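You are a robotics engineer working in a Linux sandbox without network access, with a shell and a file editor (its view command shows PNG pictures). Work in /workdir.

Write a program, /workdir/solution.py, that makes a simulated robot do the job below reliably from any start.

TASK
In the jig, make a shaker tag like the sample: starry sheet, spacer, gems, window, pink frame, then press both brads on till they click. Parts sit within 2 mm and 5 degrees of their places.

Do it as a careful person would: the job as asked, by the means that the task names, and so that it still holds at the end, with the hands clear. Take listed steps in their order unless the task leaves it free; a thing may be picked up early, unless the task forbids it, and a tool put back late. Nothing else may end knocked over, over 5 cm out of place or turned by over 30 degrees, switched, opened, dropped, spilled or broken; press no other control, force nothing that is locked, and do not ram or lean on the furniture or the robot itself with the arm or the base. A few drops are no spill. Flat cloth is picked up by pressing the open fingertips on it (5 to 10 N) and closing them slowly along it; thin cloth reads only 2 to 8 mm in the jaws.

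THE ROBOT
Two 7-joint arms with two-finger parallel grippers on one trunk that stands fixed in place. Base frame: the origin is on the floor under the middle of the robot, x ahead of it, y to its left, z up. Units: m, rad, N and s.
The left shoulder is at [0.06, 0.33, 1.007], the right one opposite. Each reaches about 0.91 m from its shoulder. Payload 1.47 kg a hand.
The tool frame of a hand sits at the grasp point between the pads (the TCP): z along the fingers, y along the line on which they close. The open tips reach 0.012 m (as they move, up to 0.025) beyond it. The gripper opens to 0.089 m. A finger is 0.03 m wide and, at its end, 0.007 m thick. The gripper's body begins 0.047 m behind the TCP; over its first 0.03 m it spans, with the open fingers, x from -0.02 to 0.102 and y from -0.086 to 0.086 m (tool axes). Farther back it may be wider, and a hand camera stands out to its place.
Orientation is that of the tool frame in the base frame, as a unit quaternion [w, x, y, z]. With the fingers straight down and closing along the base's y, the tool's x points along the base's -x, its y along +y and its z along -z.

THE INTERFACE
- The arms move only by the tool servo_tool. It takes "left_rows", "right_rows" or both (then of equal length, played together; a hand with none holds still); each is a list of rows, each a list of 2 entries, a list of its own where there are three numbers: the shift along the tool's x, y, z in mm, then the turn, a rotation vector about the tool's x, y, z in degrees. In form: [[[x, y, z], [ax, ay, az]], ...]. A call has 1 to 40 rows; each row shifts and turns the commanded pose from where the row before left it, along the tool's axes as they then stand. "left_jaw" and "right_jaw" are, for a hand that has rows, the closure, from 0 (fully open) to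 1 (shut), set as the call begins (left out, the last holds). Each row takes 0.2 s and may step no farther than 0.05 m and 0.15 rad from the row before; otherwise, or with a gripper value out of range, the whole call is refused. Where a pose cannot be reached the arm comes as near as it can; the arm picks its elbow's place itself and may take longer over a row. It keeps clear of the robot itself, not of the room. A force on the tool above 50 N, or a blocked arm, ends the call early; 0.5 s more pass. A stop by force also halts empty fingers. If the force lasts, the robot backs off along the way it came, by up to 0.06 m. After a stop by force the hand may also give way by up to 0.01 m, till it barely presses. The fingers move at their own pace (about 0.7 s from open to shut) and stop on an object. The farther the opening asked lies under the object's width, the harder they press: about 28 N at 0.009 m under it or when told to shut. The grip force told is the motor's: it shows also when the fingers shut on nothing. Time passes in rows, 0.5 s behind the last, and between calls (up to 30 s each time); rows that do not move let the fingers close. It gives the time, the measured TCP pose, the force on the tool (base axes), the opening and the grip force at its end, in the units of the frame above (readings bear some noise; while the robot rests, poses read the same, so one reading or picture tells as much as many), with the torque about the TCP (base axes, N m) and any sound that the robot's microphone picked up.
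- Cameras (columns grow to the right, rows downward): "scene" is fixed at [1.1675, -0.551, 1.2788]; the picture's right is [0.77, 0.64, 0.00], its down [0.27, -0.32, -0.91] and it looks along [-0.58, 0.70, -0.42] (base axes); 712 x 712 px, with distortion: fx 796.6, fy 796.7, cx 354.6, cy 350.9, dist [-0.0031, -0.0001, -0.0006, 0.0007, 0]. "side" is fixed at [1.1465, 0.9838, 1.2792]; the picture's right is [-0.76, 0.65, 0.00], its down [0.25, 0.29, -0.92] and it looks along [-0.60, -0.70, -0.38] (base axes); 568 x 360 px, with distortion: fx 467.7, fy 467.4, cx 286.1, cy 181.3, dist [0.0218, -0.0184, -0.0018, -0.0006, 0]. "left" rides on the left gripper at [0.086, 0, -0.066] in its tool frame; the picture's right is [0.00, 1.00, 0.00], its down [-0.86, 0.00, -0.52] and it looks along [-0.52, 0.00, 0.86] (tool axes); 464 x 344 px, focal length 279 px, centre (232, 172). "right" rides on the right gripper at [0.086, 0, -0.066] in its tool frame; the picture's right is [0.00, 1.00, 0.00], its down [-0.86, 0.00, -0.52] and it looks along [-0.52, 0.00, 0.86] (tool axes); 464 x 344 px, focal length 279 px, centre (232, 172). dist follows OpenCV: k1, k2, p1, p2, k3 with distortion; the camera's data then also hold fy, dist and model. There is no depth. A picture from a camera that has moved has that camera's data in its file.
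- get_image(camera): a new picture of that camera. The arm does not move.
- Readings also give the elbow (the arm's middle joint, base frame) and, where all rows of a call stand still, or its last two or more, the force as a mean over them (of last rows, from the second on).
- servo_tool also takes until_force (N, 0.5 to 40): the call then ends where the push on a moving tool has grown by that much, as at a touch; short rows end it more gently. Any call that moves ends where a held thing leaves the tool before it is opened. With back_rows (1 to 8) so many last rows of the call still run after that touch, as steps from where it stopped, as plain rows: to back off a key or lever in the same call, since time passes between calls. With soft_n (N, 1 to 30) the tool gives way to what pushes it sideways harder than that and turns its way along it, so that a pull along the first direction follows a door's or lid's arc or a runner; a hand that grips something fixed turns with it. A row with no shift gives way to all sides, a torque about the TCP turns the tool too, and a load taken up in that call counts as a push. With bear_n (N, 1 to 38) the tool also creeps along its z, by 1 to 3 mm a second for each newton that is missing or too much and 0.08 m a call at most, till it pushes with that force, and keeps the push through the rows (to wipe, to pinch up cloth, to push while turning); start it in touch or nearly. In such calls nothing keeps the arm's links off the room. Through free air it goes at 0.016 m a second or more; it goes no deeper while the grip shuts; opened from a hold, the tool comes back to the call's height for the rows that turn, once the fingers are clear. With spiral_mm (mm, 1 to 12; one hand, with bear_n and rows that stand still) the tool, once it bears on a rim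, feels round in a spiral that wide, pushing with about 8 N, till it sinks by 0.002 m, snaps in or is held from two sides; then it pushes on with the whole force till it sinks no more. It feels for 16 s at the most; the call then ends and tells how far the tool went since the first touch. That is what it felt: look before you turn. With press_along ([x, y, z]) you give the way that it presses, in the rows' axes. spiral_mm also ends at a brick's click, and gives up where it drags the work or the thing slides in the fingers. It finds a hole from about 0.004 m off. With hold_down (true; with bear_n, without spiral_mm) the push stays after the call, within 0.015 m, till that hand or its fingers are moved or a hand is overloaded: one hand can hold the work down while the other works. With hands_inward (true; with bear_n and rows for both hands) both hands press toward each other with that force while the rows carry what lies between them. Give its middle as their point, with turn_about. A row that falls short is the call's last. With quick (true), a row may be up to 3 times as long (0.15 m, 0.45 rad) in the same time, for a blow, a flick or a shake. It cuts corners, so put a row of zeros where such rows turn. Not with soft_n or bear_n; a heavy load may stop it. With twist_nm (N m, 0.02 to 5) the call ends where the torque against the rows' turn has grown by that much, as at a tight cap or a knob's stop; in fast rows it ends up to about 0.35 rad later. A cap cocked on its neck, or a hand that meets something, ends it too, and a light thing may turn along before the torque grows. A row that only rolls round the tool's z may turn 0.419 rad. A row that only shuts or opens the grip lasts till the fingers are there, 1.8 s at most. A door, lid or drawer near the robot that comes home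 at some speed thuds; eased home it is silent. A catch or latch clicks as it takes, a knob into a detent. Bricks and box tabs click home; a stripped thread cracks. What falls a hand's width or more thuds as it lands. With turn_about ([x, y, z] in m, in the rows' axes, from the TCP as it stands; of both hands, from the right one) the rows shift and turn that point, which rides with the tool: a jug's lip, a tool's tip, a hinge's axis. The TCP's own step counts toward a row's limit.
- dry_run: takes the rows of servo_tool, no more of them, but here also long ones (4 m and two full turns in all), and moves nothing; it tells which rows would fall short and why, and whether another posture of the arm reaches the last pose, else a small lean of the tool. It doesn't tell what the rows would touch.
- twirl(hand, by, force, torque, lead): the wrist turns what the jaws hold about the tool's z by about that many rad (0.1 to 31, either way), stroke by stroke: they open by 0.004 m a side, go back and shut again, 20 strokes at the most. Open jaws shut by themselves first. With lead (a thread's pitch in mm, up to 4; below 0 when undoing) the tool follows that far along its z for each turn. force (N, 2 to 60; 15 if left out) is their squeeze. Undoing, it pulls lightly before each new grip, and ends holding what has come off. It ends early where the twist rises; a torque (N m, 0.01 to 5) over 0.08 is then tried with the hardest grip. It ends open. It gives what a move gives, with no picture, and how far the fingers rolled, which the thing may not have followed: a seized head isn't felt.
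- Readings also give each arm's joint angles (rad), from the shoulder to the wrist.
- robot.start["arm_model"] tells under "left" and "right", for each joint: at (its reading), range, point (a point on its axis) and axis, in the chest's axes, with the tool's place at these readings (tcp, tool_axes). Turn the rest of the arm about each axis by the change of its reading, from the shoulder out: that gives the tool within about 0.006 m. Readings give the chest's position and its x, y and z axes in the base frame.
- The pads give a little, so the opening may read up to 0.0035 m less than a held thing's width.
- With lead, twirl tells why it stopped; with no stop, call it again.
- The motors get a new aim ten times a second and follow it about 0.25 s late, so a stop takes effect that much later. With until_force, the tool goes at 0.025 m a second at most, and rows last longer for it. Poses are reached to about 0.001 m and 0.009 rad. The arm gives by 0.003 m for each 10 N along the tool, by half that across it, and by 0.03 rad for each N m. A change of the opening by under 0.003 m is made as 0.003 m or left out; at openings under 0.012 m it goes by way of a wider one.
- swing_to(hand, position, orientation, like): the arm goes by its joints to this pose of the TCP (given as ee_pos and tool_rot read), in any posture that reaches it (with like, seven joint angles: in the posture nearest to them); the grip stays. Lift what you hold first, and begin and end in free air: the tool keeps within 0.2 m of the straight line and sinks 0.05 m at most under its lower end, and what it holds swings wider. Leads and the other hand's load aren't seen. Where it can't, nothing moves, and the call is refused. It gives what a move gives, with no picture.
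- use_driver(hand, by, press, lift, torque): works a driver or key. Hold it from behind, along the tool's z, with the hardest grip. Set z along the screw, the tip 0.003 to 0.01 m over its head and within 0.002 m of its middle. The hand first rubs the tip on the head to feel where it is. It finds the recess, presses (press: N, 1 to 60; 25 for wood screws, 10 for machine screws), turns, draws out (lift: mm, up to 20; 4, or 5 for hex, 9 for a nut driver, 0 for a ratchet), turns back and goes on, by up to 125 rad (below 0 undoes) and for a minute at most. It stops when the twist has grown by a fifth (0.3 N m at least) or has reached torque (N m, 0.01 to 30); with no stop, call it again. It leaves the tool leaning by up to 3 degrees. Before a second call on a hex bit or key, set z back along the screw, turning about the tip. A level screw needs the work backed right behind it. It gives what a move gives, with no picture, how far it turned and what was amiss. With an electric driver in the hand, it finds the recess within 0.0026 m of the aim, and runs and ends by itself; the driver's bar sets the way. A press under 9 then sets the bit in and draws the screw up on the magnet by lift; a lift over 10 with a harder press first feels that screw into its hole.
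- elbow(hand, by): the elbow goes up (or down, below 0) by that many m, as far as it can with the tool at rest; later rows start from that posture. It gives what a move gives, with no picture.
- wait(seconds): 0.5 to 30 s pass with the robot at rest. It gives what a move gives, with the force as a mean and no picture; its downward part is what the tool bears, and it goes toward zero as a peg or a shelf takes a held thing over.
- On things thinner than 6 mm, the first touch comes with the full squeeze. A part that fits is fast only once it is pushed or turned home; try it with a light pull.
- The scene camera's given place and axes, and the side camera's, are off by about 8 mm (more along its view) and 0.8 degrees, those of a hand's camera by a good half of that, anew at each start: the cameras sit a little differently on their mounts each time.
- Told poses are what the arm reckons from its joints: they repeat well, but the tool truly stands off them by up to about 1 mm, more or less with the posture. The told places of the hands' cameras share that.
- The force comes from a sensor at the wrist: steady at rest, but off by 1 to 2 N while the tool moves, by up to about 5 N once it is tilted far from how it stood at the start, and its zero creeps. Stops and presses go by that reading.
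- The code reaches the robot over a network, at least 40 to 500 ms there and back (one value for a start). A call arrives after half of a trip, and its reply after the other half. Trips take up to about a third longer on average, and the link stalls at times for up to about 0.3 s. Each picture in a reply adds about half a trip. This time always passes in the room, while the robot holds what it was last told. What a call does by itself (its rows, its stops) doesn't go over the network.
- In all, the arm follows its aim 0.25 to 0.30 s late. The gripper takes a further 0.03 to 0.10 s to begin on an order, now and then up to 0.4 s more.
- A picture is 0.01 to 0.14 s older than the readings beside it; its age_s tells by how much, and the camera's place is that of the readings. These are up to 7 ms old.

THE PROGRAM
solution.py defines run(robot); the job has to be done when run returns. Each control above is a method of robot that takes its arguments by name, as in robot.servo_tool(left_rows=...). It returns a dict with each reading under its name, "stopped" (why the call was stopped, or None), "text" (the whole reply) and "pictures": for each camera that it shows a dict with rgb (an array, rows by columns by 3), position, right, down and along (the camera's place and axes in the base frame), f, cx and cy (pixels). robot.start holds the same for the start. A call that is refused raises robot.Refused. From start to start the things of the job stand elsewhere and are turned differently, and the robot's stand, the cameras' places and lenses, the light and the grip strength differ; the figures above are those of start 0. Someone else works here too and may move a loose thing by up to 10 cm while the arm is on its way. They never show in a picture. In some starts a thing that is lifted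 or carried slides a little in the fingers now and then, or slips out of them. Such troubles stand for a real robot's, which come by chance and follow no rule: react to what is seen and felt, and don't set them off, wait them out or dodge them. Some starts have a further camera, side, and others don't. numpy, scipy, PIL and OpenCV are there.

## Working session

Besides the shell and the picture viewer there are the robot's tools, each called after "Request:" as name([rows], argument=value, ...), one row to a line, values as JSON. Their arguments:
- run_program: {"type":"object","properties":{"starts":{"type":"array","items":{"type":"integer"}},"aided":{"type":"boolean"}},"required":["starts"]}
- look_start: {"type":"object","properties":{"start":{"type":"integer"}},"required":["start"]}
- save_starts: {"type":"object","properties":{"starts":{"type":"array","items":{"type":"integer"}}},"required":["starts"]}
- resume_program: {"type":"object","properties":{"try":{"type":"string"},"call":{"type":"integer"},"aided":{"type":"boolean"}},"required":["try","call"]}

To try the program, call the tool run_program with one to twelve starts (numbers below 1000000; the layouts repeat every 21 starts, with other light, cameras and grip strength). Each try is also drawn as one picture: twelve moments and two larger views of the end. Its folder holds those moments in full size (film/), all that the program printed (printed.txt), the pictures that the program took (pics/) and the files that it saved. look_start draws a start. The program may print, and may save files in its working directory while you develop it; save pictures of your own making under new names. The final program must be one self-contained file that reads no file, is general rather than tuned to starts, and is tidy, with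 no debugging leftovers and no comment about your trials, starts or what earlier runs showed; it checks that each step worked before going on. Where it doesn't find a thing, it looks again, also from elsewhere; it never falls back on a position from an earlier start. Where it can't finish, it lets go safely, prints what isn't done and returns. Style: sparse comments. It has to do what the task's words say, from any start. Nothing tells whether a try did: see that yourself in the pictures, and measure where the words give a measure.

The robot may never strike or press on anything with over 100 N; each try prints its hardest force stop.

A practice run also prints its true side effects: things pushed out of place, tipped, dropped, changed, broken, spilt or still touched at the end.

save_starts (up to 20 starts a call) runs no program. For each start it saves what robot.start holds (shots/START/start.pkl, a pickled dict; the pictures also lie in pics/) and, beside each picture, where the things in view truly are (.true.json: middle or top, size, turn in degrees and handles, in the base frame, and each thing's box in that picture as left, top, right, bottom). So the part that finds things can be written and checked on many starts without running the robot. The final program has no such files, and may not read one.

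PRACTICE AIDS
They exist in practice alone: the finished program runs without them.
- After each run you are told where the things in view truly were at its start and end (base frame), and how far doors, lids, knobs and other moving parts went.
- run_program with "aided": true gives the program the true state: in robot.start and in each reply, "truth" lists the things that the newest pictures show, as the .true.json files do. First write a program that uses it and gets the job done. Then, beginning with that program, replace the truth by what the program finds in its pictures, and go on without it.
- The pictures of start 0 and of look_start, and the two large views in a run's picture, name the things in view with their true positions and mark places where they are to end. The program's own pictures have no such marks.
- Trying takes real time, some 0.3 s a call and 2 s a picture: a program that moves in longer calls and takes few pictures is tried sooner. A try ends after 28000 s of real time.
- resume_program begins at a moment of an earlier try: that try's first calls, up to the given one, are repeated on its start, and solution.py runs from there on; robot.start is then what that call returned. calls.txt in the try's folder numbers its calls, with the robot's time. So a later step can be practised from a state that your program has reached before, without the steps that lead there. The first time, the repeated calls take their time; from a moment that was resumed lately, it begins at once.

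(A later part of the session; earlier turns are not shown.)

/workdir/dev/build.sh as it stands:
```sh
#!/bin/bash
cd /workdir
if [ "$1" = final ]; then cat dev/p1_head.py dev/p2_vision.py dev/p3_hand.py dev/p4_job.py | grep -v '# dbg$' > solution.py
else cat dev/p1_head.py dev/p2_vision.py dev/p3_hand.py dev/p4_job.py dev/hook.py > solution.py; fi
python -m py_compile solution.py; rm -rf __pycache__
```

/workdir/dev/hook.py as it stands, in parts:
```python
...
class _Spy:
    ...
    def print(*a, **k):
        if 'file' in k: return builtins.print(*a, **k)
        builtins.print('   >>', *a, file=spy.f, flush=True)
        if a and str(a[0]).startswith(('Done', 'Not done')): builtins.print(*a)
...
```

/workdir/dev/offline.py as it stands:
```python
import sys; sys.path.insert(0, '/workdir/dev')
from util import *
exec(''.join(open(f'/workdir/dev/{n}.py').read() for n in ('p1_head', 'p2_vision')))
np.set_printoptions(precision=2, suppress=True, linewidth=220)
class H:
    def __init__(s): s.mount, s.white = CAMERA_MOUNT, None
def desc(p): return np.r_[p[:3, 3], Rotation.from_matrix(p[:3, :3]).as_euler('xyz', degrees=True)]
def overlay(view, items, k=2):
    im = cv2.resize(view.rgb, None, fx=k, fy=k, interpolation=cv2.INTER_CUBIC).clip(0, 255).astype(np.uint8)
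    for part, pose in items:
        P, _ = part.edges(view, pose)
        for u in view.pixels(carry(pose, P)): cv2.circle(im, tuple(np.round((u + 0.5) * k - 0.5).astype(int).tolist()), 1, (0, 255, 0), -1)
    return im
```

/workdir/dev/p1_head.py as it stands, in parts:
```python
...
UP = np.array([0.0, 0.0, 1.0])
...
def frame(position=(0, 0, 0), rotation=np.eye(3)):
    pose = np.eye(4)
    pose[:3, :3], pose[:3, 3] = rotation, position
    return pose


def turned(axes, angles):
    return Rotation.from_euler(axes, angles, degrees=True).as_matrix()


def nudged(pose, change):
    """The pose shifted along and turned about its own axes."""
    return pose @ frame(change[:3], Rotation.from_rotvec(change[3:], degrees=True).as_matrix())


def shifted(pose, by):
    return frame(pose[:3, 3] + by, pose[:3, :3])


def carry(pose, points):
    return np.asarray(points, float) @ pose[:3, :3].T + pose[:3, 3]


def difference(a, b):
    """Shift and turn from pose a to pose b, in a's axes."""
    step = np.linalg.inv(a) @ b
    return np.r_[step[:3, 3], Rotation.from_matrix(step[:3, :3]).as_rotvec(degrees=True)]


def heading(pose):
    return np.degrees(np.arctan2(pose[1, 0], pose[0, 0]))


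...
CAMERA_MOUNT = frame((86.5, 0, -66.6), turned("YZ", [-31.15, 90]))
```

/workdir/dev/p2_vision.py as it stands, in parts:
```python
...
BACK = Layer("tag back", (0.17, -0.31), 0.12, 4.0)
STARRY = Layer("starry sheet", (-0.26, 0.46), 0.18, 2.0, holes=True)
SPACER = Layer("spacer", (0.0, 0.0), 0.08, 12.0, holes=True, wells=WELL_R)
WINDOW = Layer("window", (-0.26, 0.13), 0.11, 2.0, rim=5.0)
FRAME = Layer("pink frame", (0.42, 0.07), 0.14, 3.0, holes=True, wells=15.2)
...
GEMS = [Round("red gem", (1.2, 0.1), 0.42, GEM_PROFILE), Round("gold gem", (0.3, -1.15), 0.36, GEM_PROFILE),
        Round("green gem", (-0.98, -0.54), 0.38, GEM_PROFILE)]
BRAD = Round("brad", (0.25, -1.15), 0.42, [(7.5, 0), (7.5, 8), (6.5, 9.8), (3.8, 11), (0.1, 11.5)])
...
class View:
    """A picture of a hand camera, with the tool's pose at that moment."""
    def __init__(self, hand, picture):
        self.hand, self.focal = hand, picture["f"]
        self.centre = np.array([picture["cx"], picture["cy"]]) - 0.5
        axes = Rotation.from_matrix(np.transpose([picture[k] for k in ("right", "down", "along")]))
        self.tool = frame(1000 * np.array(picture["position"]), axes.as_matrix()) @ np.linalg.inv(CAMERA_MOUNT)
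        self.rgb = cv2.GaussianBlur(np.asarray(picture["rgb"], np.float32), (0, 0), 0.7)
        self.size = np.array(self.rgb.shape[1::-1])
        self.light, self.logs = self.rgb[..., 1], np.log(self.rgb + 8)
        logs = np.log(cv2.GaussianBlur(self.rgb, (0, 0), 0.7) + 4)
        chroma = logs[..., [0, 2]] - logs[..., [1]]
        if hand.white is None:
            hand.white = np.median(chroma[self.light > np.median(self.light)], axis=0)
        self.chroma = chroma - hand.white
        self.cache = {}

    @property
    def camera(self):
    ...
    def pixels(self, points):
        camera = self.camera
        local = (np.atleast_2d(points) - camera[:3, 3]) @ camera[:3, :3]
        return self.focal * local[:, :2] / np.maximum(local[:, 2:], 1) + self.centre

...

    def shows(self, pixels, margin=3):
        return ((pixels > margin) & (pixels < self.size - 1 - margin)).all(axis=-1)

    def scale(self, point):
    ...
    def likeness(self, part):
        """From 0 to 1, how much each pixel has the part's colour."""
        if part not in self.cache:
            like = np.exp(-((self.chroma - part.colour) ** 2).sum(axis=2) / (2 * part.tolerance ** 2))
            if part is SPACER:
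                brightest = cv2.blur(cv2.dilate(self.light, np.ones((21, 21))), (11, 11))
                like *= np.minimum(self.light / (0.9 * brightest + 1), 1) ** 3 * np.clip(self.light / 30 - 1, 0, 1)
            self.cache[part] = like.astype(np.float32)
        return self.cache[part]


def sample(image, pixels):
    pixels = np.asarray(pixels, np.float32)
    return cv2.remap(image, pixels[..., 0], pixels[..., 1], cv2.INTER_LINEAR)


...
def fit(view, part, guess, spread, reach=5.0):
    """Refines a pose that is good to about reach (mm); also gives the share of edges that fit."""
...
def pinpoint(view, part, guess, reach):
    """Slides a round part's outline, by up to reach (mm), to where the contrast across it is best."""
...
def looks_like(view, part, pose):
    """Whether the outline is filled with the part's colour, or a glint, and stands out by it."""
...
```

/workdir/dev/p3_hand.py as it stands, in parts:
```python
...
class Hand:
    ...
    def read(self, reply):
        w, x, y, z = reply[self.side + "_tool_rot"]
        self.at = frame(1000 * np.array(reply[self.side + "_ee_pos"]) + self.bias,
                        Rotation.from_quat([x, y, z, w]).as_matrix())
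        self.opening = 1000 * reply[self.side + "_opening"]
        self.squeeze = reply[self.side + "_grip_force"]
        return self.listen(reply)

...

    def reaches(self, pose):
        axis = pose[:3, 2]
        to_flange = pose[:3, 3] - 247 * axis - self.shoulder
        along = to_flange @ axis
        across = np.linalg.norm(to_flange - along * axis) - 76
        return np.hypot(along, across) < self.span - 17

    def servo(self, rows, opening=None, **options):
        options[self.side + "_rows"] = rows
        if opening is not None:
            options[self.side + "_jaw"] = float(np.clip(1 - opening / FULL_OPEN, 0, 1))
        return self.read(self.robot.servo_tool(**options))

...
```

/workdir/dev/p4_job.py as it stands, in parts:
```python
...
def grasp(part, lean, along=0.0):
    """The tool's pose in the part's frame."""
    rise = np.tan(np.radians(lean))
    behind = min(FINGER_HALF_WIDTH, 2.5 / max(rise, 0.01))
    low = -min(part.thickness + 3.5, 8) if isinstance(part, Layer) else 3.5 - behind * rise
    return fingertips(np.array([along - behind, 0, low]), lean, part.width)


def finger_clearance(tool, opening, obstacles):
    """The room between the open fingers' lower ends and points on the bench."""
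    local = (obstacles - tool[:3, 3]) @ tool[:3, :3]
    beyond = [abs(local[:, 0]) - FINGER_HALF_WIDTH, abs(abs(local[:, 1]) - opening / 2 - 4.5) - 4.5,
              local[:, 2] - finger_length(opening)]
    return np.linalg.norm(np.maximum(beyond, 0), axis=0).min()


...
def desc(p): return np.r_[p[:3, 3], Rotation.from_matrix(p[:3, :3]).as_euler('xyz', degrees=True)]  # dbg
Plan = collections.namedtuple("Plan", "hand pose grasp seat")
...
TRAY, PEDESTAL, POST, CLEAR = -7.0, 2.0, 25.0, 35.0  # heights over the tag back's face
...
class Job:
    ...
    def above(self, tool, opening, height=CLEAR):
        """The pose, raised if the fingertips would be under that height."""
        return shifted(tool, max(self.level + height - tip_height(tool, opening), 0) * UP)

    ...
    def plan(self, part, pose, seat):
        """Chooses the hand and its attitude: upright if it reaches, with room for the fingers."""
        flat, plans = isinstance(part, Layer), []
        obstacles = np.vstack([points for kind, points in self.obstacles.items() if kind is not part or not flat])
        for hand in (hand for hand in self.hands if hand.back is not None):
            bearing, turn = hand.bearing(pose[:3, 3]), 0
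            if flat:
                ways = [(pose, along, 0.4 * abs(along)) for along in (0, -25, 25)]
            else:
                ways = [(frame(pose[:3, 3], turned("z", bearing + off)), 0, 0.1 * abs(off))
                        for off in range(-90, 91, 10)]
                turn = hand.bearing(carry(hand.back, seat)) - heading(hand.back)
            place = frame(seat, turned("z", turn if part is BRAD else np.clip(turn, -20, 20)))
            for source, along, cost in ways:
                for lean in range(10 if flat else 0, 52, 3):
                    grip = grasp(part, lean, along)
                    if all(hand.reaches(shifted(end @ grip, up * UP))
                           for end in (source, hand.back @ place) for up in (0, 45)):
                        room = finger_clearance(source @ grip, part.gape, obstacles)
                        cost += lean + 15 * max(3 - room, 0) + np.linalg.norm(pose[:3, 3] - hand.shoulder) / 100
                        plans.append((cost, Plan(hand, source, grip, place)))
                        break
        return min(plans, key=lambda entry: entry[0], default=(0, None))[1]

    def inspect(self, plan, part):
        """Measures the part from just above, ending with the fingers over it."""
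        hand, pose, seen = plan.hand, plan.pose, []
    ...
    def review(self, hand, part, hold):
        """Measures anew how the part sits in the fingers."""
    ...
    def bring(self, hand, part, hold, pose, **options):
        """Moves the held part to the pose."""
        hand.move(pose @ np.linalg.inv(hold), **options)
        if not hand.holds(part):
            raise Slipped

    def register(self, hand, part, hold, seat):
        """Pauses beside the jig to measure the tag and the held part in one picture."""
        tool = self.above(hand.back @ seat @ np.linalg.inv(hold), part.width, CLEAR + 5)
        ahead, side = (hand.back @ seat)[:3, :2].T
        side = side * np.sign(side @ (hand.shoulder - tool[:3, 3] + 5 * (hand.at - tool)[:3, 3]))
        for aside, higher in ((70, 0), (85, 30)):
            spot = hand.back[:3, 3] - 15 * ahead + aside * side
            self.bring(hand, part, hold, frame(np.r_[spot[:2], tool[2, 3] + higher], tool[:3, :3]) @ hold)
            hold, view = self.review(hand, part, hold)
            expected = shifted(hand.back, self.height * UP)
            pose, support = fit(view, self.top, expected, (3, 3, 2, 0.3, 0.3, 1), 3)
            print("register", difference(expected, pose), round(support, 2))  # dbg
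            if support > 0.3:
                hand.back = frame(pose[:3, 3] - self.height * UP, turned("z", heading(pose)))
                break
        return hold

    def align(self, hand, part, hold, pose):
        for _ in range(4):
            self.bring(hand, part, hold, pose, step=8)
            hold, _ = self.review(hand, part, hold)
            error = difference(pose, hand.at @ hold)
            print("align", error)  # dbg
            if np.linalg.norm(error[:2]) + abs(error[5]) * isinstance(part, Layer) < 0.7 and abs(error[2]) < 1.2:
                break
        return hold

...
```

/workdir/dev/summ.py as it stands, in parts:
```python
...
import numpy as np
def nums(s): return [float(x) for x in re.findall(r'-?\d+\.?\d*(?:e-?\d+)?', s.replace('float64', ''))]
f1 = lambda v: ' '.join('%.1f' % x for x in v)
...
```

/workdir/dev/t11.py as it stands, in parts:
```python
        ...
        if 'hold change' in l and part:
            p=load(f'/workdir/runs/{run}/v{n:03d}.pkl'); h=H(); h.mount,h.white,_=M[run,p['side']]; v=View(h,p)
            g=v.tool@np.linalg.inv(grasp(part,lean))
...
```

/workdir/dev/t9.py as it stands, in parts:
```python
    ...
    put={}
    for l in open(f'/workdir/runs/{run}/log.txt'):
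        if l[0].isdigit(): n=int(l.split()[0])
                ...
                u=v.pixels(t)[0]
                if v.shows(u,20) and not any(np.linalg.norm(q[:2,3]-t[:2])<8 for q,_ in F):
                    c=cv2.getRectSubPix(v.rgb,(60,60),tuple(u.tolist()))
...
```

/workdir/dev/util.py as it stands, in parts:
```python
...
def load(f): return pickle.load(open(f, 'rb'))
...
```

View /workdir/view/a.png

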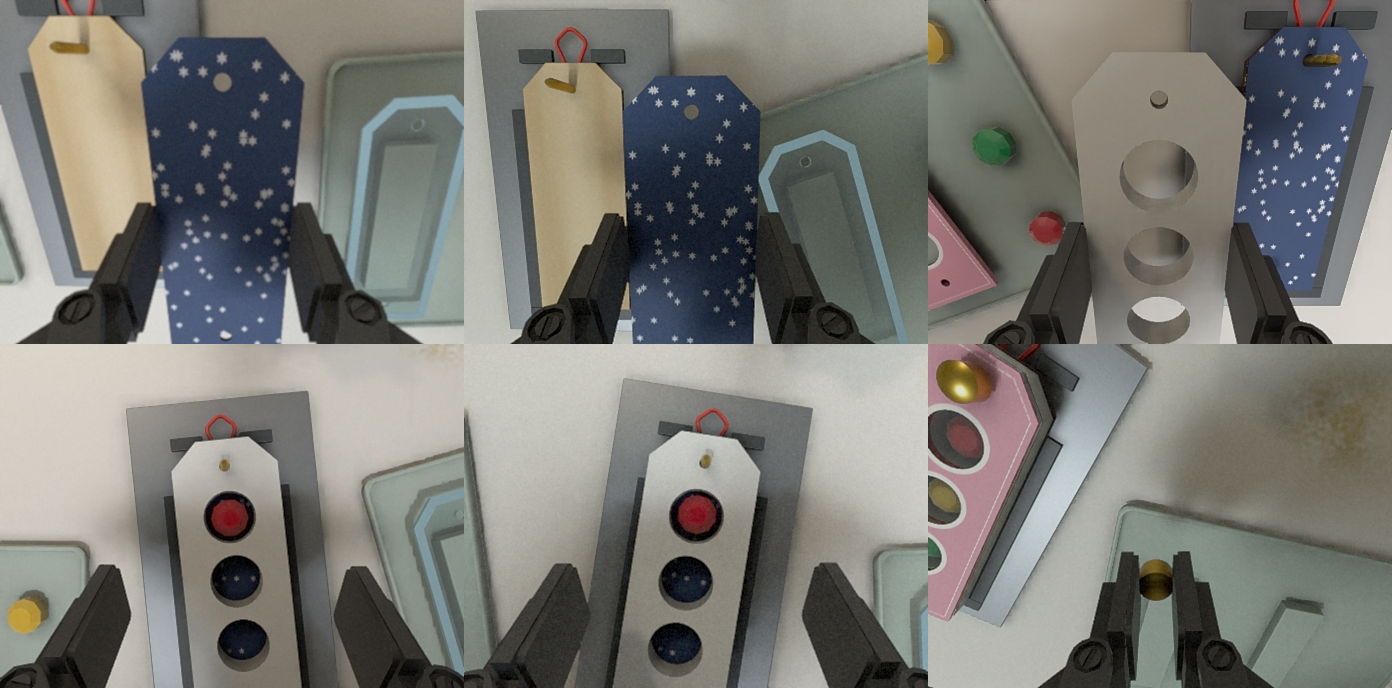

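```bash
cd /workdir/dev && python - <<'E'
s=open('p2_vision.py').read()
s=s.replace('''            like = np.exp(-((self.chroma - part.colour) ** 2).sum(axis=2) / (2 * part.tolerance ** 2))
''','''            chroma = self.chroma
            if isinstance(part, Round):
                excess = np.linalg.norm(chroma, axis=2, keepdims=True) / np.linalg.norm(part.colour)
                chroma = chroma / np.maximum(excess, 1)
            like = np.exp(-((chroma - part.colour) ** 2).sum(axis=2) / (2 * part.tolerance ** 2))
''')
s=s.replace('''        self.cache = {}

    @property''','''        self.hidden = np.zeros(self.light.shape, np.float32)
        self.cache = {}

    @property''')
s=s.replace('''    def shows(self, pixels, margin=3):
        return ((pixels > margin) & (pixels < self.size - 1 - margin)).all(axis=-1)
''','''    def hide(self, points):
        """Leaves out of account what lies behind the hull of these points."""
        hull = cv2.convexHull(np.round(self.pixels(points)).astype(np.int32))
        cv2.polylines(cv2.fillConvexPoly(self.hidden, hull, 1), [hull], True, 1, 9)

    def shows(self, pixels, margin=3):
        inside = ((pixels > margin) & (pixels < self.size - 1 - margin)).all(axis=1)
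        return inside & (sample(self.hidden, pixels[None])[0] == 0)
''')
open('p2_vision.py','w').write(s)

s=open('p3_hand.py').read()
a=s.index('    def reaches('); b=s.index('    def servo(')
s=s[:a]+'''    def slack(self, pose):
        """How much the arm falls short of being stretched at this pose of the tool."""
        axis = pose[:3, 2]
        to_flange = pose[:3, 3] - 247 * axis - self.shoulder
        along = to_flange @ axis
        across = np.linalg.norm(to_flange - along * axis) - 76
        return self.span - np.hypot(along, across)

    def reaches(self, pose):
        return self.slack(pose) > 14

'''+s[b:]
open('p3_hand.py','w').write(s)

s=open('p4_job.py').read()
s=s.replace("for along in (0, -25, 25)]","for along in (0, -25, 25, -45)]")
a=s.index('            for source, along, cost in ways:'); b=s.index('        return min(plans')
s=s[:a]+'''            for source, along, cost in ways:
                for lean in range(10 if flat else 0, 52, 3):
                    grip = grasp(part, lean, along)
                    slack = min(hand.slack(shifted(end @ grip, up * UP))
                                for end in (source, hand.back @ place) for up in (0, 45))
                    if slack > 8:
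                        cramp = max(3 - finger_clearance(source @ grip, part.gape, obstacles), 0)
                        far = np.linalg.norm(pose[:3, 3] - hand.shoulder) / 100
                        plans.append((cost + lean + 15 * cramp + 2 * max(20 - slack, 0) + far,
                                      Plan(hand, source, grip, place)))
                    if slack > 20:
                        break
'''+s[b:]
a=s.index('    def register('); b=s.index('    def align(')
s=s[:a]+'''    def register(self, hand, part, hold, seat):
        """Pauses beside the jig to measure the tag and the held part in one picture."""
        tool = self.above(hand.back @ seat @ np.linalg.inv(hold), part.width, CLEAR + 5)
        ahead, side = (hand.back @ seat)[:3, :2].T
        side = side * np.sign(side @ (hand.at - tool)[:3, 3]) * (48 + part.width / 2)
        stops = [shifted(tool, np.r_[(hand.back - tool)[:2, 3], 0] + side - behind * ahead)
                 for behind in range(15, 100, 10)]
        self.bring(hand, part, hold, next(filter(hand.reaches, stops), stops[-1]) @ hold)
        hold, view = self.review(hand, part, hold)
        view.hide(carry(view.tool @ hold, part.points))
        expected = shifted(hand.back, self.height * UP)
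        pose, support = fit(view, self.top, expected, (2, 2, 0.05, 0.03, 0.03, 1), 3)
        print("register", difference(expected, pose), round(support, 2))  # dbg
        if support > 0.25:
            hand.back = frame(np.r_[pose[:2, 3], hand.back[2, 3]], turned("z", heading(pose)))
        return hold

'''+s[b:]
open('p4_job.py','w').write(s)
E
./build.sh; python - <<'E'
import sys; sys.path.insert(0,'/workdir/dev')
from offline import *
import re
# replay the registrations of run 017 with the mask
for run in sorted(glob.glob('/workdir/runs/017_start*')):
    run=os.path.basename(run); hands={}; top=BACK; height=0; part=None
    for l in open(f'/workdir/runs/{run}/log.txt'):
        if l[0].isdigit():
            n=int(l.split()[0])
            if 'IMG' in l:
                side=l.split()[2]; 
                if side not in hands: hands[side]=H(); View(hands[side],load(f'/workdir/runs/{run}/v{n:03d}.pkl'))
        nums=[float(x) for x in re.findall(r'-?\d+\.?\d*',l)]
        if '>> cal' in l:
            h=hands[l.split()[2]]; h.mount=nudged(CAMERA_MOUNT,np.array(nums[:6])); h.back=frame(nums[6:9],turned('z',nums[11]))
        if '>> PUT' in l:
            if isinstance(part,Layer) and part.name not in l: top=part; height+=part.thickness
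            part=next(q for q in [STARRY,SPACER,WINDOW,FRAME,BRAD]+GEMS if 'PUT '+q.name in l); lean=nums[-1]
        if '>> register' in l:
            h=hands[side]; v=View(h,load(f'/workdir/runs/{run}/v{n:03d}.pkl'))
            src=open('/workdir/dev/p4_job.py').read(); exec(src[:src.index('def finger_clearance')])
            v.hide(carry(v.tool@np.linalg.inv(grasp(part,lean)),part.points))
            e=shifted(h.back,height*UP); pose,s=fit(v,top,e,(2,2,.05,.03,.03,1),3)
            print(run[4:],side[0],part.name[:6],desc(pose)[[0,1,5]],difference(e,pose)[:3],'%.2f'%s)
        if '>> RESULT red' in l:
            h=hands[side]; v=View(h,load(f'/workdir/runs/{run}/v{n:03d}.pkl')); p,s=pinpoint(v,GEMS[0],h.back@frame((34,0,2)),5); print('   red',looks_like(v,GEMS[0],p))
E
sed -i 's/v.shows(u,20)/v.shows(u[None],20)[0]/' t9.py; python t9.py
```

```text
start0 r starry [689.93 117.88   0.1 ] [ 0.2  -1.56 -0.  ] 0.53
start0 l spacer [691.92 119.41  -0.23] [ 0.92 -0.03 -0.01] 0.49
start0 l red ge [691.4  118.65   0.04] [ 0.4  -0.79 -0.02] 0.91
   red True
start0 l gold g [691.42 118.39   0.  ] [ 0.43 -1.05  0.05] 0.91
start0 l green  [691.37 118.7    0.02] [ 0.37 -0.74 -0.  ] 0.91
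start0 l window [691.27 118.33  -0.19] [ 0.27 -1.11  0.01] 0.75
start0 l pink f [691.37 118.95  -0.05] [ 0.37 -0.49 -0.01] 0.54
start0 r brad [690.91 116.74   0.29] [ 1.18 -2.7  -0.09] 0.42
start0 r brad [688.31 118.59   0.26] [-1.42 -0.84 -0.03] 0.35
start1 r starry [639.84  69.36   0.03] [-0.22 -0.66  0.  ] 0.53
start2 l starry [740.44 171.36  -0.01] [0.08 0.37 0.01] 0.69
start2 l spacer [739.86 171.06  -0.04] [-0.5   0.07 -0.01] 0.43
start2 l red ge [740.55 170.93   0.14] [ 0.19 -0.06 -0.07] 0.96
   red True
   red True
   red True
start3 r starry [691.24  71.63   0.02] [-0.07 -0.23  0.01] 0.58
start3 l spacer [690.26  71.22   0.08] [ 0.66  1.11 -0.  ] 0.48
start3 l red ge [689.53  71.27   0.19] [-0.07  1.16 -0.01] 0.89
   red True
   red True
   red True
start4 r starry [691.8   70.83  -0.05] [ 0.1  -0.21 -0.01] 0.59
start4 l spacer [691.22  72.8    0.45] [ 0.31  0.37 -0.01] 0.44
start4 l red ge [691.88  73.09   0.28] [ 0.97  0.66 -0.05] 0.91
   red True
start4 l gold g [691.81  73.17   0.39] [ 0.91  0.74 -0.05] 0.83
start4 l green  [692.02  73.45   0.34] [ 1.11  1.01 -0.09] 0.81
start4 l window [691.81  73.09   0.27] [0.9  0.66 0.  ] 0.73
start4 l pink f [691.72  73.3    0.23] [ 0.81  0.87 -0.04] 0.42
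start4 r brad [692.64  70.91   0.53] [ 0.94 -0.13 -0.04] 0.96
start4 r brad [691.74  71.06   0.37] [ 0.04  0.02 -0.07] 0.60
015_start0 30 [ 0.46 -0.66  0.59] [0.83 1.84 0.24] [0.4]
015_start2 113 [0.65 1.04 0.57] [0.66 0.59 0.16] [0.38]
015_start5 51 [-0.28 -1.04  0.6 ] [0.53 0.6  0.2 ] [0.4]
015_start8 92 [ 0.37 -0.38  0.61] [0.71 0.89 0.22] [0.41]
70 8 7.549255847930908
```

```bash
cd /workdir/dev && sed -i 's/(2, 2, 0.05, 0.03, 0.03, 1), 3)/(2, 2, 0.15, 0.03, 0.03, 1), 3)/' p4_job.py && ./build.sh
```

```text
(no output)
```

Request:
run_program(starts=[1,2,3,5,6,7,9,10,12,13], aided=true)

```text
start 1: the program ran to its end; ended at 575 s after 354 calls; force stops 0; side effects: none; picture: runs/018_start1/film.png
truly, at the start (base frame, m): starry sheet middle [0.61, -0.192, 0.773], turned -86.0 degrees; thick spacer middle [0.641, 0.343, 0.778], turned -90.0 degrees; clear window middle [0.605, -0.102, 0.773], turned -86.0 degrees; front frame middle [0.641, 0.253, 0.773], turned -90.0 degrees; red gem middle [0.585, 0.18, 0.768], turned -90.0 degrees; gold gem middle [0.695, 0.179, 0.768], turned -90.0 degrees; green gem middle [0.64, 0.18, 0.768], turned -90.0 degrees; brass brad middle [0.585, -0.266, 0.769], turned -86.0 degrees; brass brad middle [0.645, -0.262, 0.769], turned -86.0 degrees; brad tray middle [0.609, -0.177, 0.765], turned -86.0 degrees; tag back middle [0.651, 0.07, 0.78], turned -90.0 degrees; tag jig middle [0.645, 0.07, 0.764], turned -90.0 degrees; gem tray middle [0.641, 0.268, 0.765], turned -90.0 degrees
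truly, at the end (base frame, m): starry sheet middle [0.639, 0.071, 0.771], turned -90.0 degrees; thick spacer middle [0.64, 0.071, 0.778], turned -90.0 degrees; clear window middle [0.639, 0.07, 0.785], turned -90.0 degrees; front frame middle [0.639, 0.071, 0.787], turned -90.0 degrees; red gem middle [0.674, 0.073, 0.777], turned -96.0 degrees; gold gem middle [0.639, 0.07, 0.777], turned -100.0 degrees; green gem middle [0.606, 0.07, 0.777], turned -100.0 degrees; brass brad middle [0.578, 0.07, 0.795], turned -56.0 degrees; brass brad middle [0.7, 0.07, 0.795], turned -61.0 degrees; gem tray middle [0.641, 0.268, 0.765], turned -90.0 degrees; paper sheet middle [0.831, 0.605, 0.761], its own corners [[0.81, 0.732, 0.759], [0.707, 0.638, 0.759], [0.852, 0.478, 0.762], [0.955, 0.572, 0.762]], 100% lying open; paper sheet middle [0.834, 0.61, 0.761], its own corners [[0.81, 0.736, 0.759], [0.709, 0.64, 0.759], [0.857, 0.483, 0.762], [0.959, 0.579, 0.762]], 100% lying open; brad tray middle [0.61, -0.177, 0.765], turned -86.0 degrees
truly, parts that move: cover of the winter card turns from 0 (shut) to 170 (open) degrees: -0 at the start, -0 to -0 on the way, -0 at the end; press cover plate turns from 0 (shut) to 108 (open) degrees: 0 at the start, 0 to 0 on the way, 0 at the end; press bed slides from 0 (shut) to 250 (open) mm: 0 at the start, 0 to 0 on the way, 0 at the end
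Done: the tag is assembled and both brads clicked.

start 2: the program ran to its end; ended at 431 s after 323 calls; force stops 0; side effects: none; picture: runs/018_start2/film.png
truly, at the start (base frame, m): starry sheet middle [0.718, -0.06, 0.773], turned -80.0 degrees; thick spacer middle [0.693, 0.461, 0.778], turned -97.0 degrees; clear window middle [0.702, 0.028, 0.773], turned -80.0 degrees; front frame middle [0.683, 0.371, 0.773], turned -97.0 degrees; red gem middle [0.62, 0.305, 0.768], turned -97.0 degrees; gold gem middle [0.729, 0.292, 0.768], turned -97.0 degrees; green gem middle [0.674, 0.299, 0.768], turned -97.0 degrees; brass brad middle [0.702, -0.138, 0.769], turned -80.0 degrees; brass brad middle [0.761, -0.127, 0.769], turned -80.0 degrees
truly, at the end (base frame, m): starry sheet middle [0.739, 0.17, 0.771], turned -90.0 degrees; thick spacer middle [0.739, 0.17, 0.778], turned -90.0 degrees; clear window middle [0.739, 0.17, 0.785], turned -90.0 degrees; front frame middle [0.739, 0.17, 0.787], turned -90.0 degrees; red gem middle [0.774, 0.171, 0.777], turned -111.0 degrees; gold gem middle [0.74, 0.171, 0.777], turned -109.0 degrees; green gem middle [0.705, 0.17, 0.777], turned -110.0 degrees; brass brad middle [0.678, 0.171, 0.795], turned -58.0 degrees; brass brad middle [0.8, 0.17, 0.795], turned -58.0 degrees; gem tray middle [0.684, 0.386, 0.765], turned -97.0 degrees
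truly, parts that move: cover of the winter card turns from 0 (shut) to 170 (open) degrees: -0 at the start, -0 to -0 on the way, -0 at the end; press cover plate turns from 0 (shut) to 108 (open) degrees: 0 at the start, 0 to 0 on the way, 0 at the end; press bed slides from 0 (shut) to 250 (open) mm: 0 at the start, 0 to 0 on the way, 0 at the end
Done: the tag is assembled and both brads clicked.

start 3: the program ran to its end; ended at 466 s after 352 calls; force stops 0; side effects: none; picture: runs/018_start3/film.png
truly, at the start (base frame, m): starry sheet middle [0.653, -0.184, 0.773], turned -79.0 degrees; thick spacer middle [0.618, 0.376, 0.778], turned -73.0 degrees; clear window middle [0.636, -0.096, 0.773], turned -79.0 degrees; front frame middle [0.644, 0.29, 0.773], turned -73.0 degrees; red gem middle [0.613, 0.204, 0.768], turned -73.0 degrees; gold gem middle [0.718, 0.236, 0.768], turned -73.0 degrees; green gem middle [0.666, 0.22, 0.768], turned -73.0 degrees; brass brad middle [0.638, -0.261, 0.769], turned -79.0 degrees; brass brad middle [0.697, -0.25, 0.769], turned -79.0 degrees; gem tray middle [0.64, 0.304, 0.765], turned -73.0 degrees; brad tray middle [0.65, -0.169, 0.765], turned -79.0 degrees; tag back middle [0.701, 0.07, 0.78], turned -90.0 degrees
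truly, at the end (base frame, m): starry sheet middle [0.689, 0.07, 0.771], turned -90.0 degrees; thick spacer middle [0.689, 0.07, 0.778], turned -90.0 degrees; clear window middle [0.689, 0.07, 0.785], turned -90.0 degrees; front frame middle [0.689, 0.07, 0.787], turned -90.0 degrees; red gem middle [0.723, 0.069, 0.777], turned -83.0 degrees; gold gem middle [0.689, 0.072, 0.777], turned -82.0 degrees; green gem middle [0.656, 0.07, 0.777], turned -83.0 degrees; brass brad middle [0.628, 0.07, 0.795], turned -50.0 degrees; brass brad middle [0.75, 0.07, 0.795], turned -55.0 degrees; gem tray middle [0.64, 0.304, 0.765], turned -73.0 degrees; paper sheet middle [0.881, 0.605, 0.761], its own corners [[0.86, 0.732, 0.759], [0.757, 0.638, 0.759], [0.902, 0.478, 0.762], [1.005, 0.572, 0.762]], 100% lying open; paper sheet middle [0.884, 0.61, 0.761], its own corners [[0.86, 0.736, 0.759], [0.759, 0.64, 0.759], [0.907, 0.483, 0.762], [1.009, 0.579, 0.762]], 100% lying open; brad tray middle [0.65, -0.169, 0.765], turned -79.0 degrees
truly, parts that move: cover of the winter card turns from 0 (shut) to 170 (open) degrees: -0 at the start, -0 to -0 on the way, -0 at the end; press cover plate turns from 0 (shut) to 108 (open) degrees: 0 at the start, 0 to 0 on the way, 0 at the end; press bed slides from 0 (shut) to 250 (open) mm: 0 at the start, 0 to 0 on the way, 0 at the end
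Done: the tag is assembled and both brads clicked.

start 5: the program ran to its end; ended at 294 s after 197 calls; force stops 0; side effects: none; picture: runs/018_start5/film.png
truly, at the start (base frame, m): starry sheet middle [0.718, -0.107, 0.773], turned -74.0 degrees; thick spacer middle [0.722, 0.485, 0.778], turned -109.0 degrees; clear window middle [0.693, -0.02, 0.773], turned -74.0 degrees; front frame middle [0.693, 0.399, 0.773], turned -109.0 degrees; red gem middle [0.617, 0.348, 0.768], turned -109.0 degrees; gold gem middle [0.721, 0.313, 0.768], turned -109.0 degrees; green gem middle [0.669, 0.33, 0.768], turned -109.0 degrees; brass brad middle [0.71, -0.185, 0.769], turned -74.0 degrees; brass brad middle [0.767, -0.169, 0.769], turned -74.0 degrees; tag back middle [0.701, 0.17, 0.78], turned -90.0 degrees; tag jig middle [0.695, 0.17, 0.764], turned -90.0 degrees; gem tray middle [0.697, 0.414, 0.765], turned -109.0 degrees
truly, at the end (base frame, m): starry sheet middle [0.718, -0.107, 0.773], turned -74.0 degrees; thick spacer middle [0.722, 0.485, 0.778], turned -109.0 degrees; clear window middle [0.693, -0.02, 0.773], turned -74.0 degrees; front frame middle [0.693, 0.399, 0.773], turned -109.0 degrees; red gem middle [0.617, 0.348, 0.768], turned -109.0 degrees; gold gem middle [0.721, 0.313, 0.768], turned -109.0 degrees; green gem middle [0.669, 0.33, 0.768], turned -109.0 degrees; brass brad middle [0.71, -0.185, 0.769], turned -74.0 degrees; brass brad middle [0.767, -0.169, 0.769], turned -74.0 degrees; gem tray middle [0.697, 0.414, 0.765], turned -109.0 degrees; tag back middle [0.701, 0.17, 0.78], turned -90.0 degrees; tag jig middle [0.695, 0.17, 0.764], turned -90.0 degrees
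truly, parts that move: press cover plate turns from 0 (shut) to 108 (open) degrees: 0 at the start, 0 to 0 on the way, 0 at the end; press bed slides from 0 (shut) to 250 (open) mm: 0 at the start, 0 to 0 on the way, 0 at the end; cover of the winter card turns from 0 (shut) to 170 (open) degrees: -0 at the start, -0 to -0 on the way, -0 at the end
Not done: the starry sheet was not found within reach.

start 6: the program ran to its end; ended at 836 s after 466 calls; force stops 0; side effects: none; picture: runs/018_start6/film.png
truly, at the start (base frame, m): starry sheet middle [0.617, -0.265, 0.773], turned -77.0 degrees; thick spacer middle [0.587, 0.256, 0.778], turned -80.0 degrees; clear window middle [0.596, -0.177, 0.773], turned -77.0 degrees; front frame middle [0.603, 0.167, 0.773], turned -80.0 degrees; red gem middle [0.562, 0.086, 0.768], turned -80.0 degrees; gold gem middle [0.67, 0.106, 0.768], turned -80.0 degrees; green gem middle [0.616, 0.096, 0.768], turned -80.0 degrees; brass brad middle [0.604, -0.343, 0.769], turned -77.0 degrees; brass brad middle [0.663, -0.329, 0.769], turned -77.0 degrees; gem tray middle [0.6, 0.182, 0.765], turned -80.0 degrees; tag back middle [0.651, -0.03, 0.78], turned -90.0 degrees; tag jig middle [0.645, -0.03, 0.764], turned -90.0 degrees; brad tray middle [0.613, -0.25, 0.765], turned -77.0 degrees
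truly, at the end (base frame, m): starry sheet middle [0.639, -0.031, 0.771], turned -90.0 degrees; thick spacer middle [0.639, -0.031, 0.778], turned -90.0 degrees; clear window middle [0.639, -0.031, 0.785], turned -90.0 degrees; front frame middle [0.64, -0.031, 0.787], turned -90.0 degrees; red gem middle [0.673, -0.032, 0.777], turned -79.0 degrees; gold gem middle [0.638, -0.031, 0.777], turned -83.0 degrees; green gem middle [0.605, -0.031, 0.777], turned -78.0 degrees; brass brad middle [0.578, -0.031, 0.795], turned -45.0 degrees; brass brad middle [0.7, -0.031, 0.795], turned -51.0 degrees; brad tray middle [0.613, -0.25, 0.765], turned -77.0 degrees; gem tray middle [0.601, 0.182, 0.765], turned -80.0 degrees
truly, parts that move: cover of the winter card turns from 0 (shut) to 170 (open) degrees: -0 at the start, -0 to -0 on the way, -0 at the end; press cover plate turns from 0 (shut) to 108 (open) degrees: 0 at the start, 0 to 0 on the way, 0 at the end; press bed slides from 0 (shut) to 250 (open) mm: 0 at the start, 0 to 0 on the way, 0 at the end
Done: the tag is assembled and both brads clicked.

start 7: the program ran to its end; ended at 534 s after 398 calls; force stops 0; side effects: none; picture: runs/018_start7/film.png
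truly, at the start (base frame, m): starry sheet middle [0.695, -0.175, 0.773], turned -83.0 degrees; thick spacer middle [0.671, 0.368, 0.778], turned -71.0 degrees; clear window middle [0.683, -0.086, 0.773], turned -83.0 degrees; front frame middle [0.7, 0.283, 0.773], turned -71.0 degrees; red gem middle [0.671, 0.196, 0.768], turned -71.0 degrees; gold gem middle [0.775, 0.231, 0.768], turned -71.0 degrees; green gem middle [0.723, 0.214, 0.768], turned -71.0 degrees; brass brad middle [0.674, -0.252, 0.769], turned -83.0 degrees; brass brad middle [0.734, -0.244, 0.769], turned -83.0 degrees; brad tray middle [0.693, -0.16, 0.765], turned -83.0 degrees
truly, at the end (base frame, m): starry sheet middle [0.739, 0.07, 0.771], turned -90.0 degrees; thick spacer middle [0.739, 0.07, 0.778], turned -90.0 degrees; clear window middle [0.74, 0.07, 0.785], turned -90.0 degrees; front frame middle [0.74, 0.07, 0.787], turned -90.0 degrees; red gem middle [0.775, 0.069, 0.777], turned -83.0 degrees; gold gem middle [0.741, 0.07, 0.777], turned -83.0 degrees; green gem middle [0.706, 0.07, 0.777], turned -83.0 degrees; brass brad middle [0.678, 0.07, 0.795], turned -67.0 degrees; brass brad middle [0.8, 0.07, 0.795], turned -60.0 degrees; gem tray middle [0.695, 0.297, 0.765], turned -71.0 degrees
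truly, parts that move: cover of the winter card turns from 0 (shut) to 170 (open) degrees: -0 at the start, -0 to -0 on the way, -0 at the end; press cover plate turns from 0 (shut) to 108 (open) degrees: 0 at the start, 0 to 0 on the way, 0 at the end; press bed slides from 0 (shut) to 250 (open) mm: 0 at the start, 0 to 0 on the way, 0 at the end
Done: the tag is assembled and both brads clicked.

start 9: the program ran to its end; ended at 470 s after 335 calls; force stops 0; side effects: none; picture: runs/018_start9/film.png
truly, at the start (base frame, m): starry sheet middle [0.657, -0.132, 0.773], turned -106.0 degrees; thick spacer middle [0.621, 0.444, 0.778], turned -79.0 degrees; clear window middle [0.682, -0.045, 0.773], turned -106.0 degrees; front frame middle [0.638, 0.356, 0.773], turned -79.0 degrees; red gem middle [0.598, 0.274, 0.768], turned -79.0 degrees; gold gem middle [0.706, 0.294, 0.768], turned -79.0 degrees; green gem middle [0.652, 0.284, 0.768], turned -79.0 degrees; brass brad middle [0.608, -0.194, 0.769], turned -106.0 degrees; brass brad middle [0.666, -0.21, 0.769], turned -106.0 degrees; gem tray middle [0.635, 0.37, 0.765], turned -79.0 degrees; tag back middle [0.701, 0.12, 0.78], turned -90.0 degrees; tag jig middle [0.695, 0.12, 0.764], turned -90.0 degrees; brad tray middle [0.661, -0.117, 0.765], turned -106.0 degrees
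truly, at the end (base frame, m): starry sheet middle [0.69, 0.12, 0.771], turned -90.0 degrees; thick spacer middle [0.689, 0.12, 0.778], turned -90.0 degrees; clear window middle [0.689, 0.12, 0.785], turned -90.0 degrees; front frame middle [0.689, 0.12, 0.787], turned -90.0 degrees; red gem middle [0.723, 0.121, 0.777], turned -91.0 degrees; gold gem middle [0.69, 0.12, 0.777], turned -97.0 degrees; green gem middle [0.655, 0.119, 0.777], turned -37.0 degrees; brass brad middle [0.75, 0.12, 0.795], turned -81.0 degrees; brass brad middle [0.628, 0.12, 0.795], turned -79.0 degrees; gem tray middle [0.636, 0.37, 0.765], turned -79.0 degrees; paper sheet middle [0.881, 0.655, 0.761], its own corners [[0.86, 0.782, 0.759], [0.757, 0.688, 0.759], [0.902, 0.528, 0.762], [1.005, 0.622, 0.762]], 100% lying open; paper sheet middle [0.884, 0.66, 0.761], its own corners [[0.86, 0.786, 0.759], [0.759, 0.69, 0.759], [0.907, 0.533, 0.762], [1.009, 0.629, 0.762]], 100% lying open
truly, parts that move: press cover plate turns from 0 (shut) to 108 (open) degrees: 0 at the start, 0 to 0 on the way, 0 at the end; press bed slides from 0 (shut) to 250 (open) mm: 0 at the start, 0 to 0 on the way, 0 at the end; cover of the winter card turns from 0 (shut) to 170 (open) degrees: -0 at the start, -0 to -0 on the way, -0 at the end; floating hinge of the press cover slides from 0 (shut) to 1 (open) mm: -0.3 at the start, -0.3 to -0.3 on the way, -0.3 at the end
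Done: the tag is assembled and both brads clicked.

start 10: the program ran to its end; ended at 580 s after 366 calls; force stops 0; side effects: none; picture: runs/018_start10/film.png
truly, at the start (base frame, m): starry sheet middle [0.707, -0.196, 0.773], turned -91.0 degrees; thick spacer middle [0.687, 0.398, 0.778], turned -106.0 degrees; clear window middle [0.708, -0.106, 0.773], turned -91.0 degrees; front frame middle [0.662, 0.311, 0.773], turned -106.0 degrees; red gem middle [0.589, 0.256, 0.768], turned -106.0 degrees; gold gem middle [0.695, 0.226, 0.768], turned -106.0 degrees; green gem middle [0.642, 0.241, 0.768], turned -106.0 degrees; brass brad middle [0.676, -0.269, 0.769], turned -91.0 degrees; brass brad middle [0.736, -0.269, 0.769], turned -91.0 degrees; tag back middle [0.701, 0.07, 0.78], turned -90.0 degrees; tag jig middle [0.695, 0.07, 0.764], turned -90.0 degrees; gem tray middle [0.667, 0.326, 0.765], turned -106.0 degrees; brad tray middle [0.707, -0.181, 0.765], turned -91.0 degrees
truly, at the end (base frame, m): starry sheet middle [0.689, 0.071, 0.771], turned -90.0 degrees; thick spacer middle [0.689, 0.071, 0.778], turned -90.0 degrees; clear window middle [0.689, 0.071, 0.785], turned -90.0 degrees; front frame middle [0.689, 0.071, 0.787], turned -90.0 degrees; red gem middle [0.724, 0.07, 0.777], turned -119.0 degrees; gold gem middle [0.689, 0.071, 0.777], turned -119.0 degrees; green gem middle [0.655, 0.072, 0.777], turned -118.0 degrees; brass brad middle [0.75, 0.07, 0.795], turned -66.0 degrees; brass brad middle [0.628, 0.07, 0.795], turned -60.0 degrees; gem tray middle [0.667, 0.326, 0.765], turned -106.0 degrees; paper sheet middle [0.881, 0.605, 0.761], its own corners [[0.86, 0.732, 0.759], [0.757,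 0.638, 0.759], [0.902, 0.478, 0.762], [1.005, 0.572, 0.762]], 100% lying open; paper sheet middle [0.884, 0.61, 0.761], its own corners [[0.86, 0.736, 0.759], [0.759, 0.64, 0.759], [0.907, 0.483, 0.762], [1.009, 0.579, 0.762]], 100% lying open
truly, parts that move: cover of the winter card turns from 0 (shut) to 170 (open) degrees: -0 at the start, -0 to -0 on the way, -0 at the end; press cover plate turns from 0 (shut) to 108 (open) degrees: 0 at the start, 0 to 0 on the way, 0 at the end; press bed slides from 0 (shut) to 250 (open) mm: 0 at the start, 0 to 0 on the way, 0 at the end; floating hinge of the press cover slides from 0 (shut) to 1 (open) mm: -0.3 at the start, -0.3 to -0.3 on the way, -0.3 at the end
Done: the tag is assembled and both brads clicked.

start 12: the program ran to its end; ended at 544 s after 379 calls; force stops 0; side effects: none; picture: runs/018_start12/film.png
truly, at the start (base frame, m): starry sheet middle [0.695, -0.182, 0.773], turned -75.0 degrees; thick spacer middle [0.709, 0.384, 0.778], turned -105.0 degrees; clear window middle [0.671, -0.095, 0.773], turned -75.0 degrees; front frame middle [0.686, 0.297, 0.773], turned -105.0 degrees; red gem middle [0.614, 0.24, 0.768], turned -105.0 degrees; gold gem middle [0.721, 0.212, 0.768], turned -105.0 degrees; green gem middle [0.667, 0.226, 0.768], turned -105.0 degrees; brass brad middle [0.684, -0.26, 0.769], turned -75.0 degrees; brass brad middle [0.742, -0.244, 0.769], turned -75.0 degrees
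truly, at the end (base frame, m): starry sheet middle [0.739, 0.071, 0.771], turned -90.0 degrees; thick spacer middle [0.739, 0.071, 0.778], turned -90.0 degrees; clear window middle [0.739, 0.07, 0.785], turned -90.0 degrees; front frame middle [0.739, 0.07, 0.787], turned -90.0 degrees; red gem middle [0.774, 0.072, 0.777], turned -119.0 degrees; gold gem middle [0.739, 0.071, 0.777], turned -118.0 degrees; green gem middle [0.704, 0.07, 0.777], turned -118.0 degrees; brass brad middle [0.8, 0.07, 0.795], turned -54.0 degrees; brass brad middle [0.678, 0.07, 0.795], turned -49.0 degrees; gem tray middle [0.69, 0.311, 0.765], turned -105.0 degrees
truly, parts that move: cover of the winter card turns from 0 (shut) to 170 (open) degrees: -0 at the start, -0 to -0 on the way, -0 at the end; press cover plate turns from 0 (shut) to 108 (open) degrees: 0 at the start, 0 to 0 on the way, 0 at the end; press bed slides from 0 (shut) to 250 (open) mm: 0 at the start, 0 to 0 on the way, 0 at the end
Done: the tag is assembled and both brads clicked.

start 13: the program ran to its end; ended at 453 s after 342 calls; force stops 0; side effects: none; picture: runs/018_start13/film.png
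truly, at the start (base frame, m): starry sheet middle [0.678, -0.257, 0.773], turned -96.0 degrees; thick spacer middle [0.665, 0.313, 0.778], turned -73.0 degrees; clear window middle [0.688, -0.168, 0.773], turned -96.0 degrees; front frame middle [0.692, 0.227, 0.773], turned -73.0 degrees; red gem middle [0.661, 0.141, 0.768], turned -73.0 degrees; gold gem middle [0.766, 0.173, 0.768], turned -73.0 degrees; green gem middle [0.713, 0.157, 0.768], turned -73.0 degrees; brass brad middle [0.64, -0.327, 0.769], turned -96.0 degrees; brass brad middle [0.7, -0.333, 0.769], turned -96.0 degrees; brad tray middle [0.68, -0.242, 0.765], turned -96.0 degrees
truly, at the end (base frame, m): starry sheet middle [0.69, 0.02, 0.771], turned -90.0 degrees; thick spacer middle [0.689, 0.02, 0.778], turned -90.0 degrees; clear window middle [0.689, 0.02, 0.785], turned -90.0 degrees; front frame middle [0.689, 0.02, 0.787], turned -90.0 degrees; red gem middle [0.723, 0.019, 0.777], turned -76.0 degrees; gold gem middle [0.69, 0.02, 0.777], turned -82.0 degrees; green gem middle [0.656, 0.02, 0.777], turned -81.0 degrees; brass brad middle [0.628, 0.02, 0.795], turned -65.0 degrees; brass brad middle [0.75, 0.02, 0.795], turned -72.0 degrees; gem tray middle [0.688, 0.241, 0.765], turned -73.0 degrees; brad tray middle [0.68, -0.242, 0.765], turned -96.0 degrees; paper sheet middle [0.881, 0.555, 0.761], its own corners [[0.86, 0.682, 0.759], [0.757, 0.588, 0.759], [0.902, 0.428, 0.762], [1.005, 0.522, 0.762]], 100% lying open; paper sheet middle [0.884, 0.56, 0.761], its own corners [[0.86, 0.686, 0.759], [0.759, 0.59, 0.759], [0.907, 0.433, 0.762], [1.009, 0.529, 0.762]], 100% lying open
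truly, parts that move: cover of the winter card turns from 0 (shut) to 170 (open) degrees: -0 at the start, -0 to -0 on the way, -0 at the end; press cover plate turns from 0 (shut) to 108 (open) degrees: 0 at the start, 0 to 0 on the way, 0 at the end; press bed slides from 0 (shut) to 250 (open) mm: 0 at the start, 0 to 0 on the way, 0 at the end
Done: the tag is assembled and both brads clicked.
```

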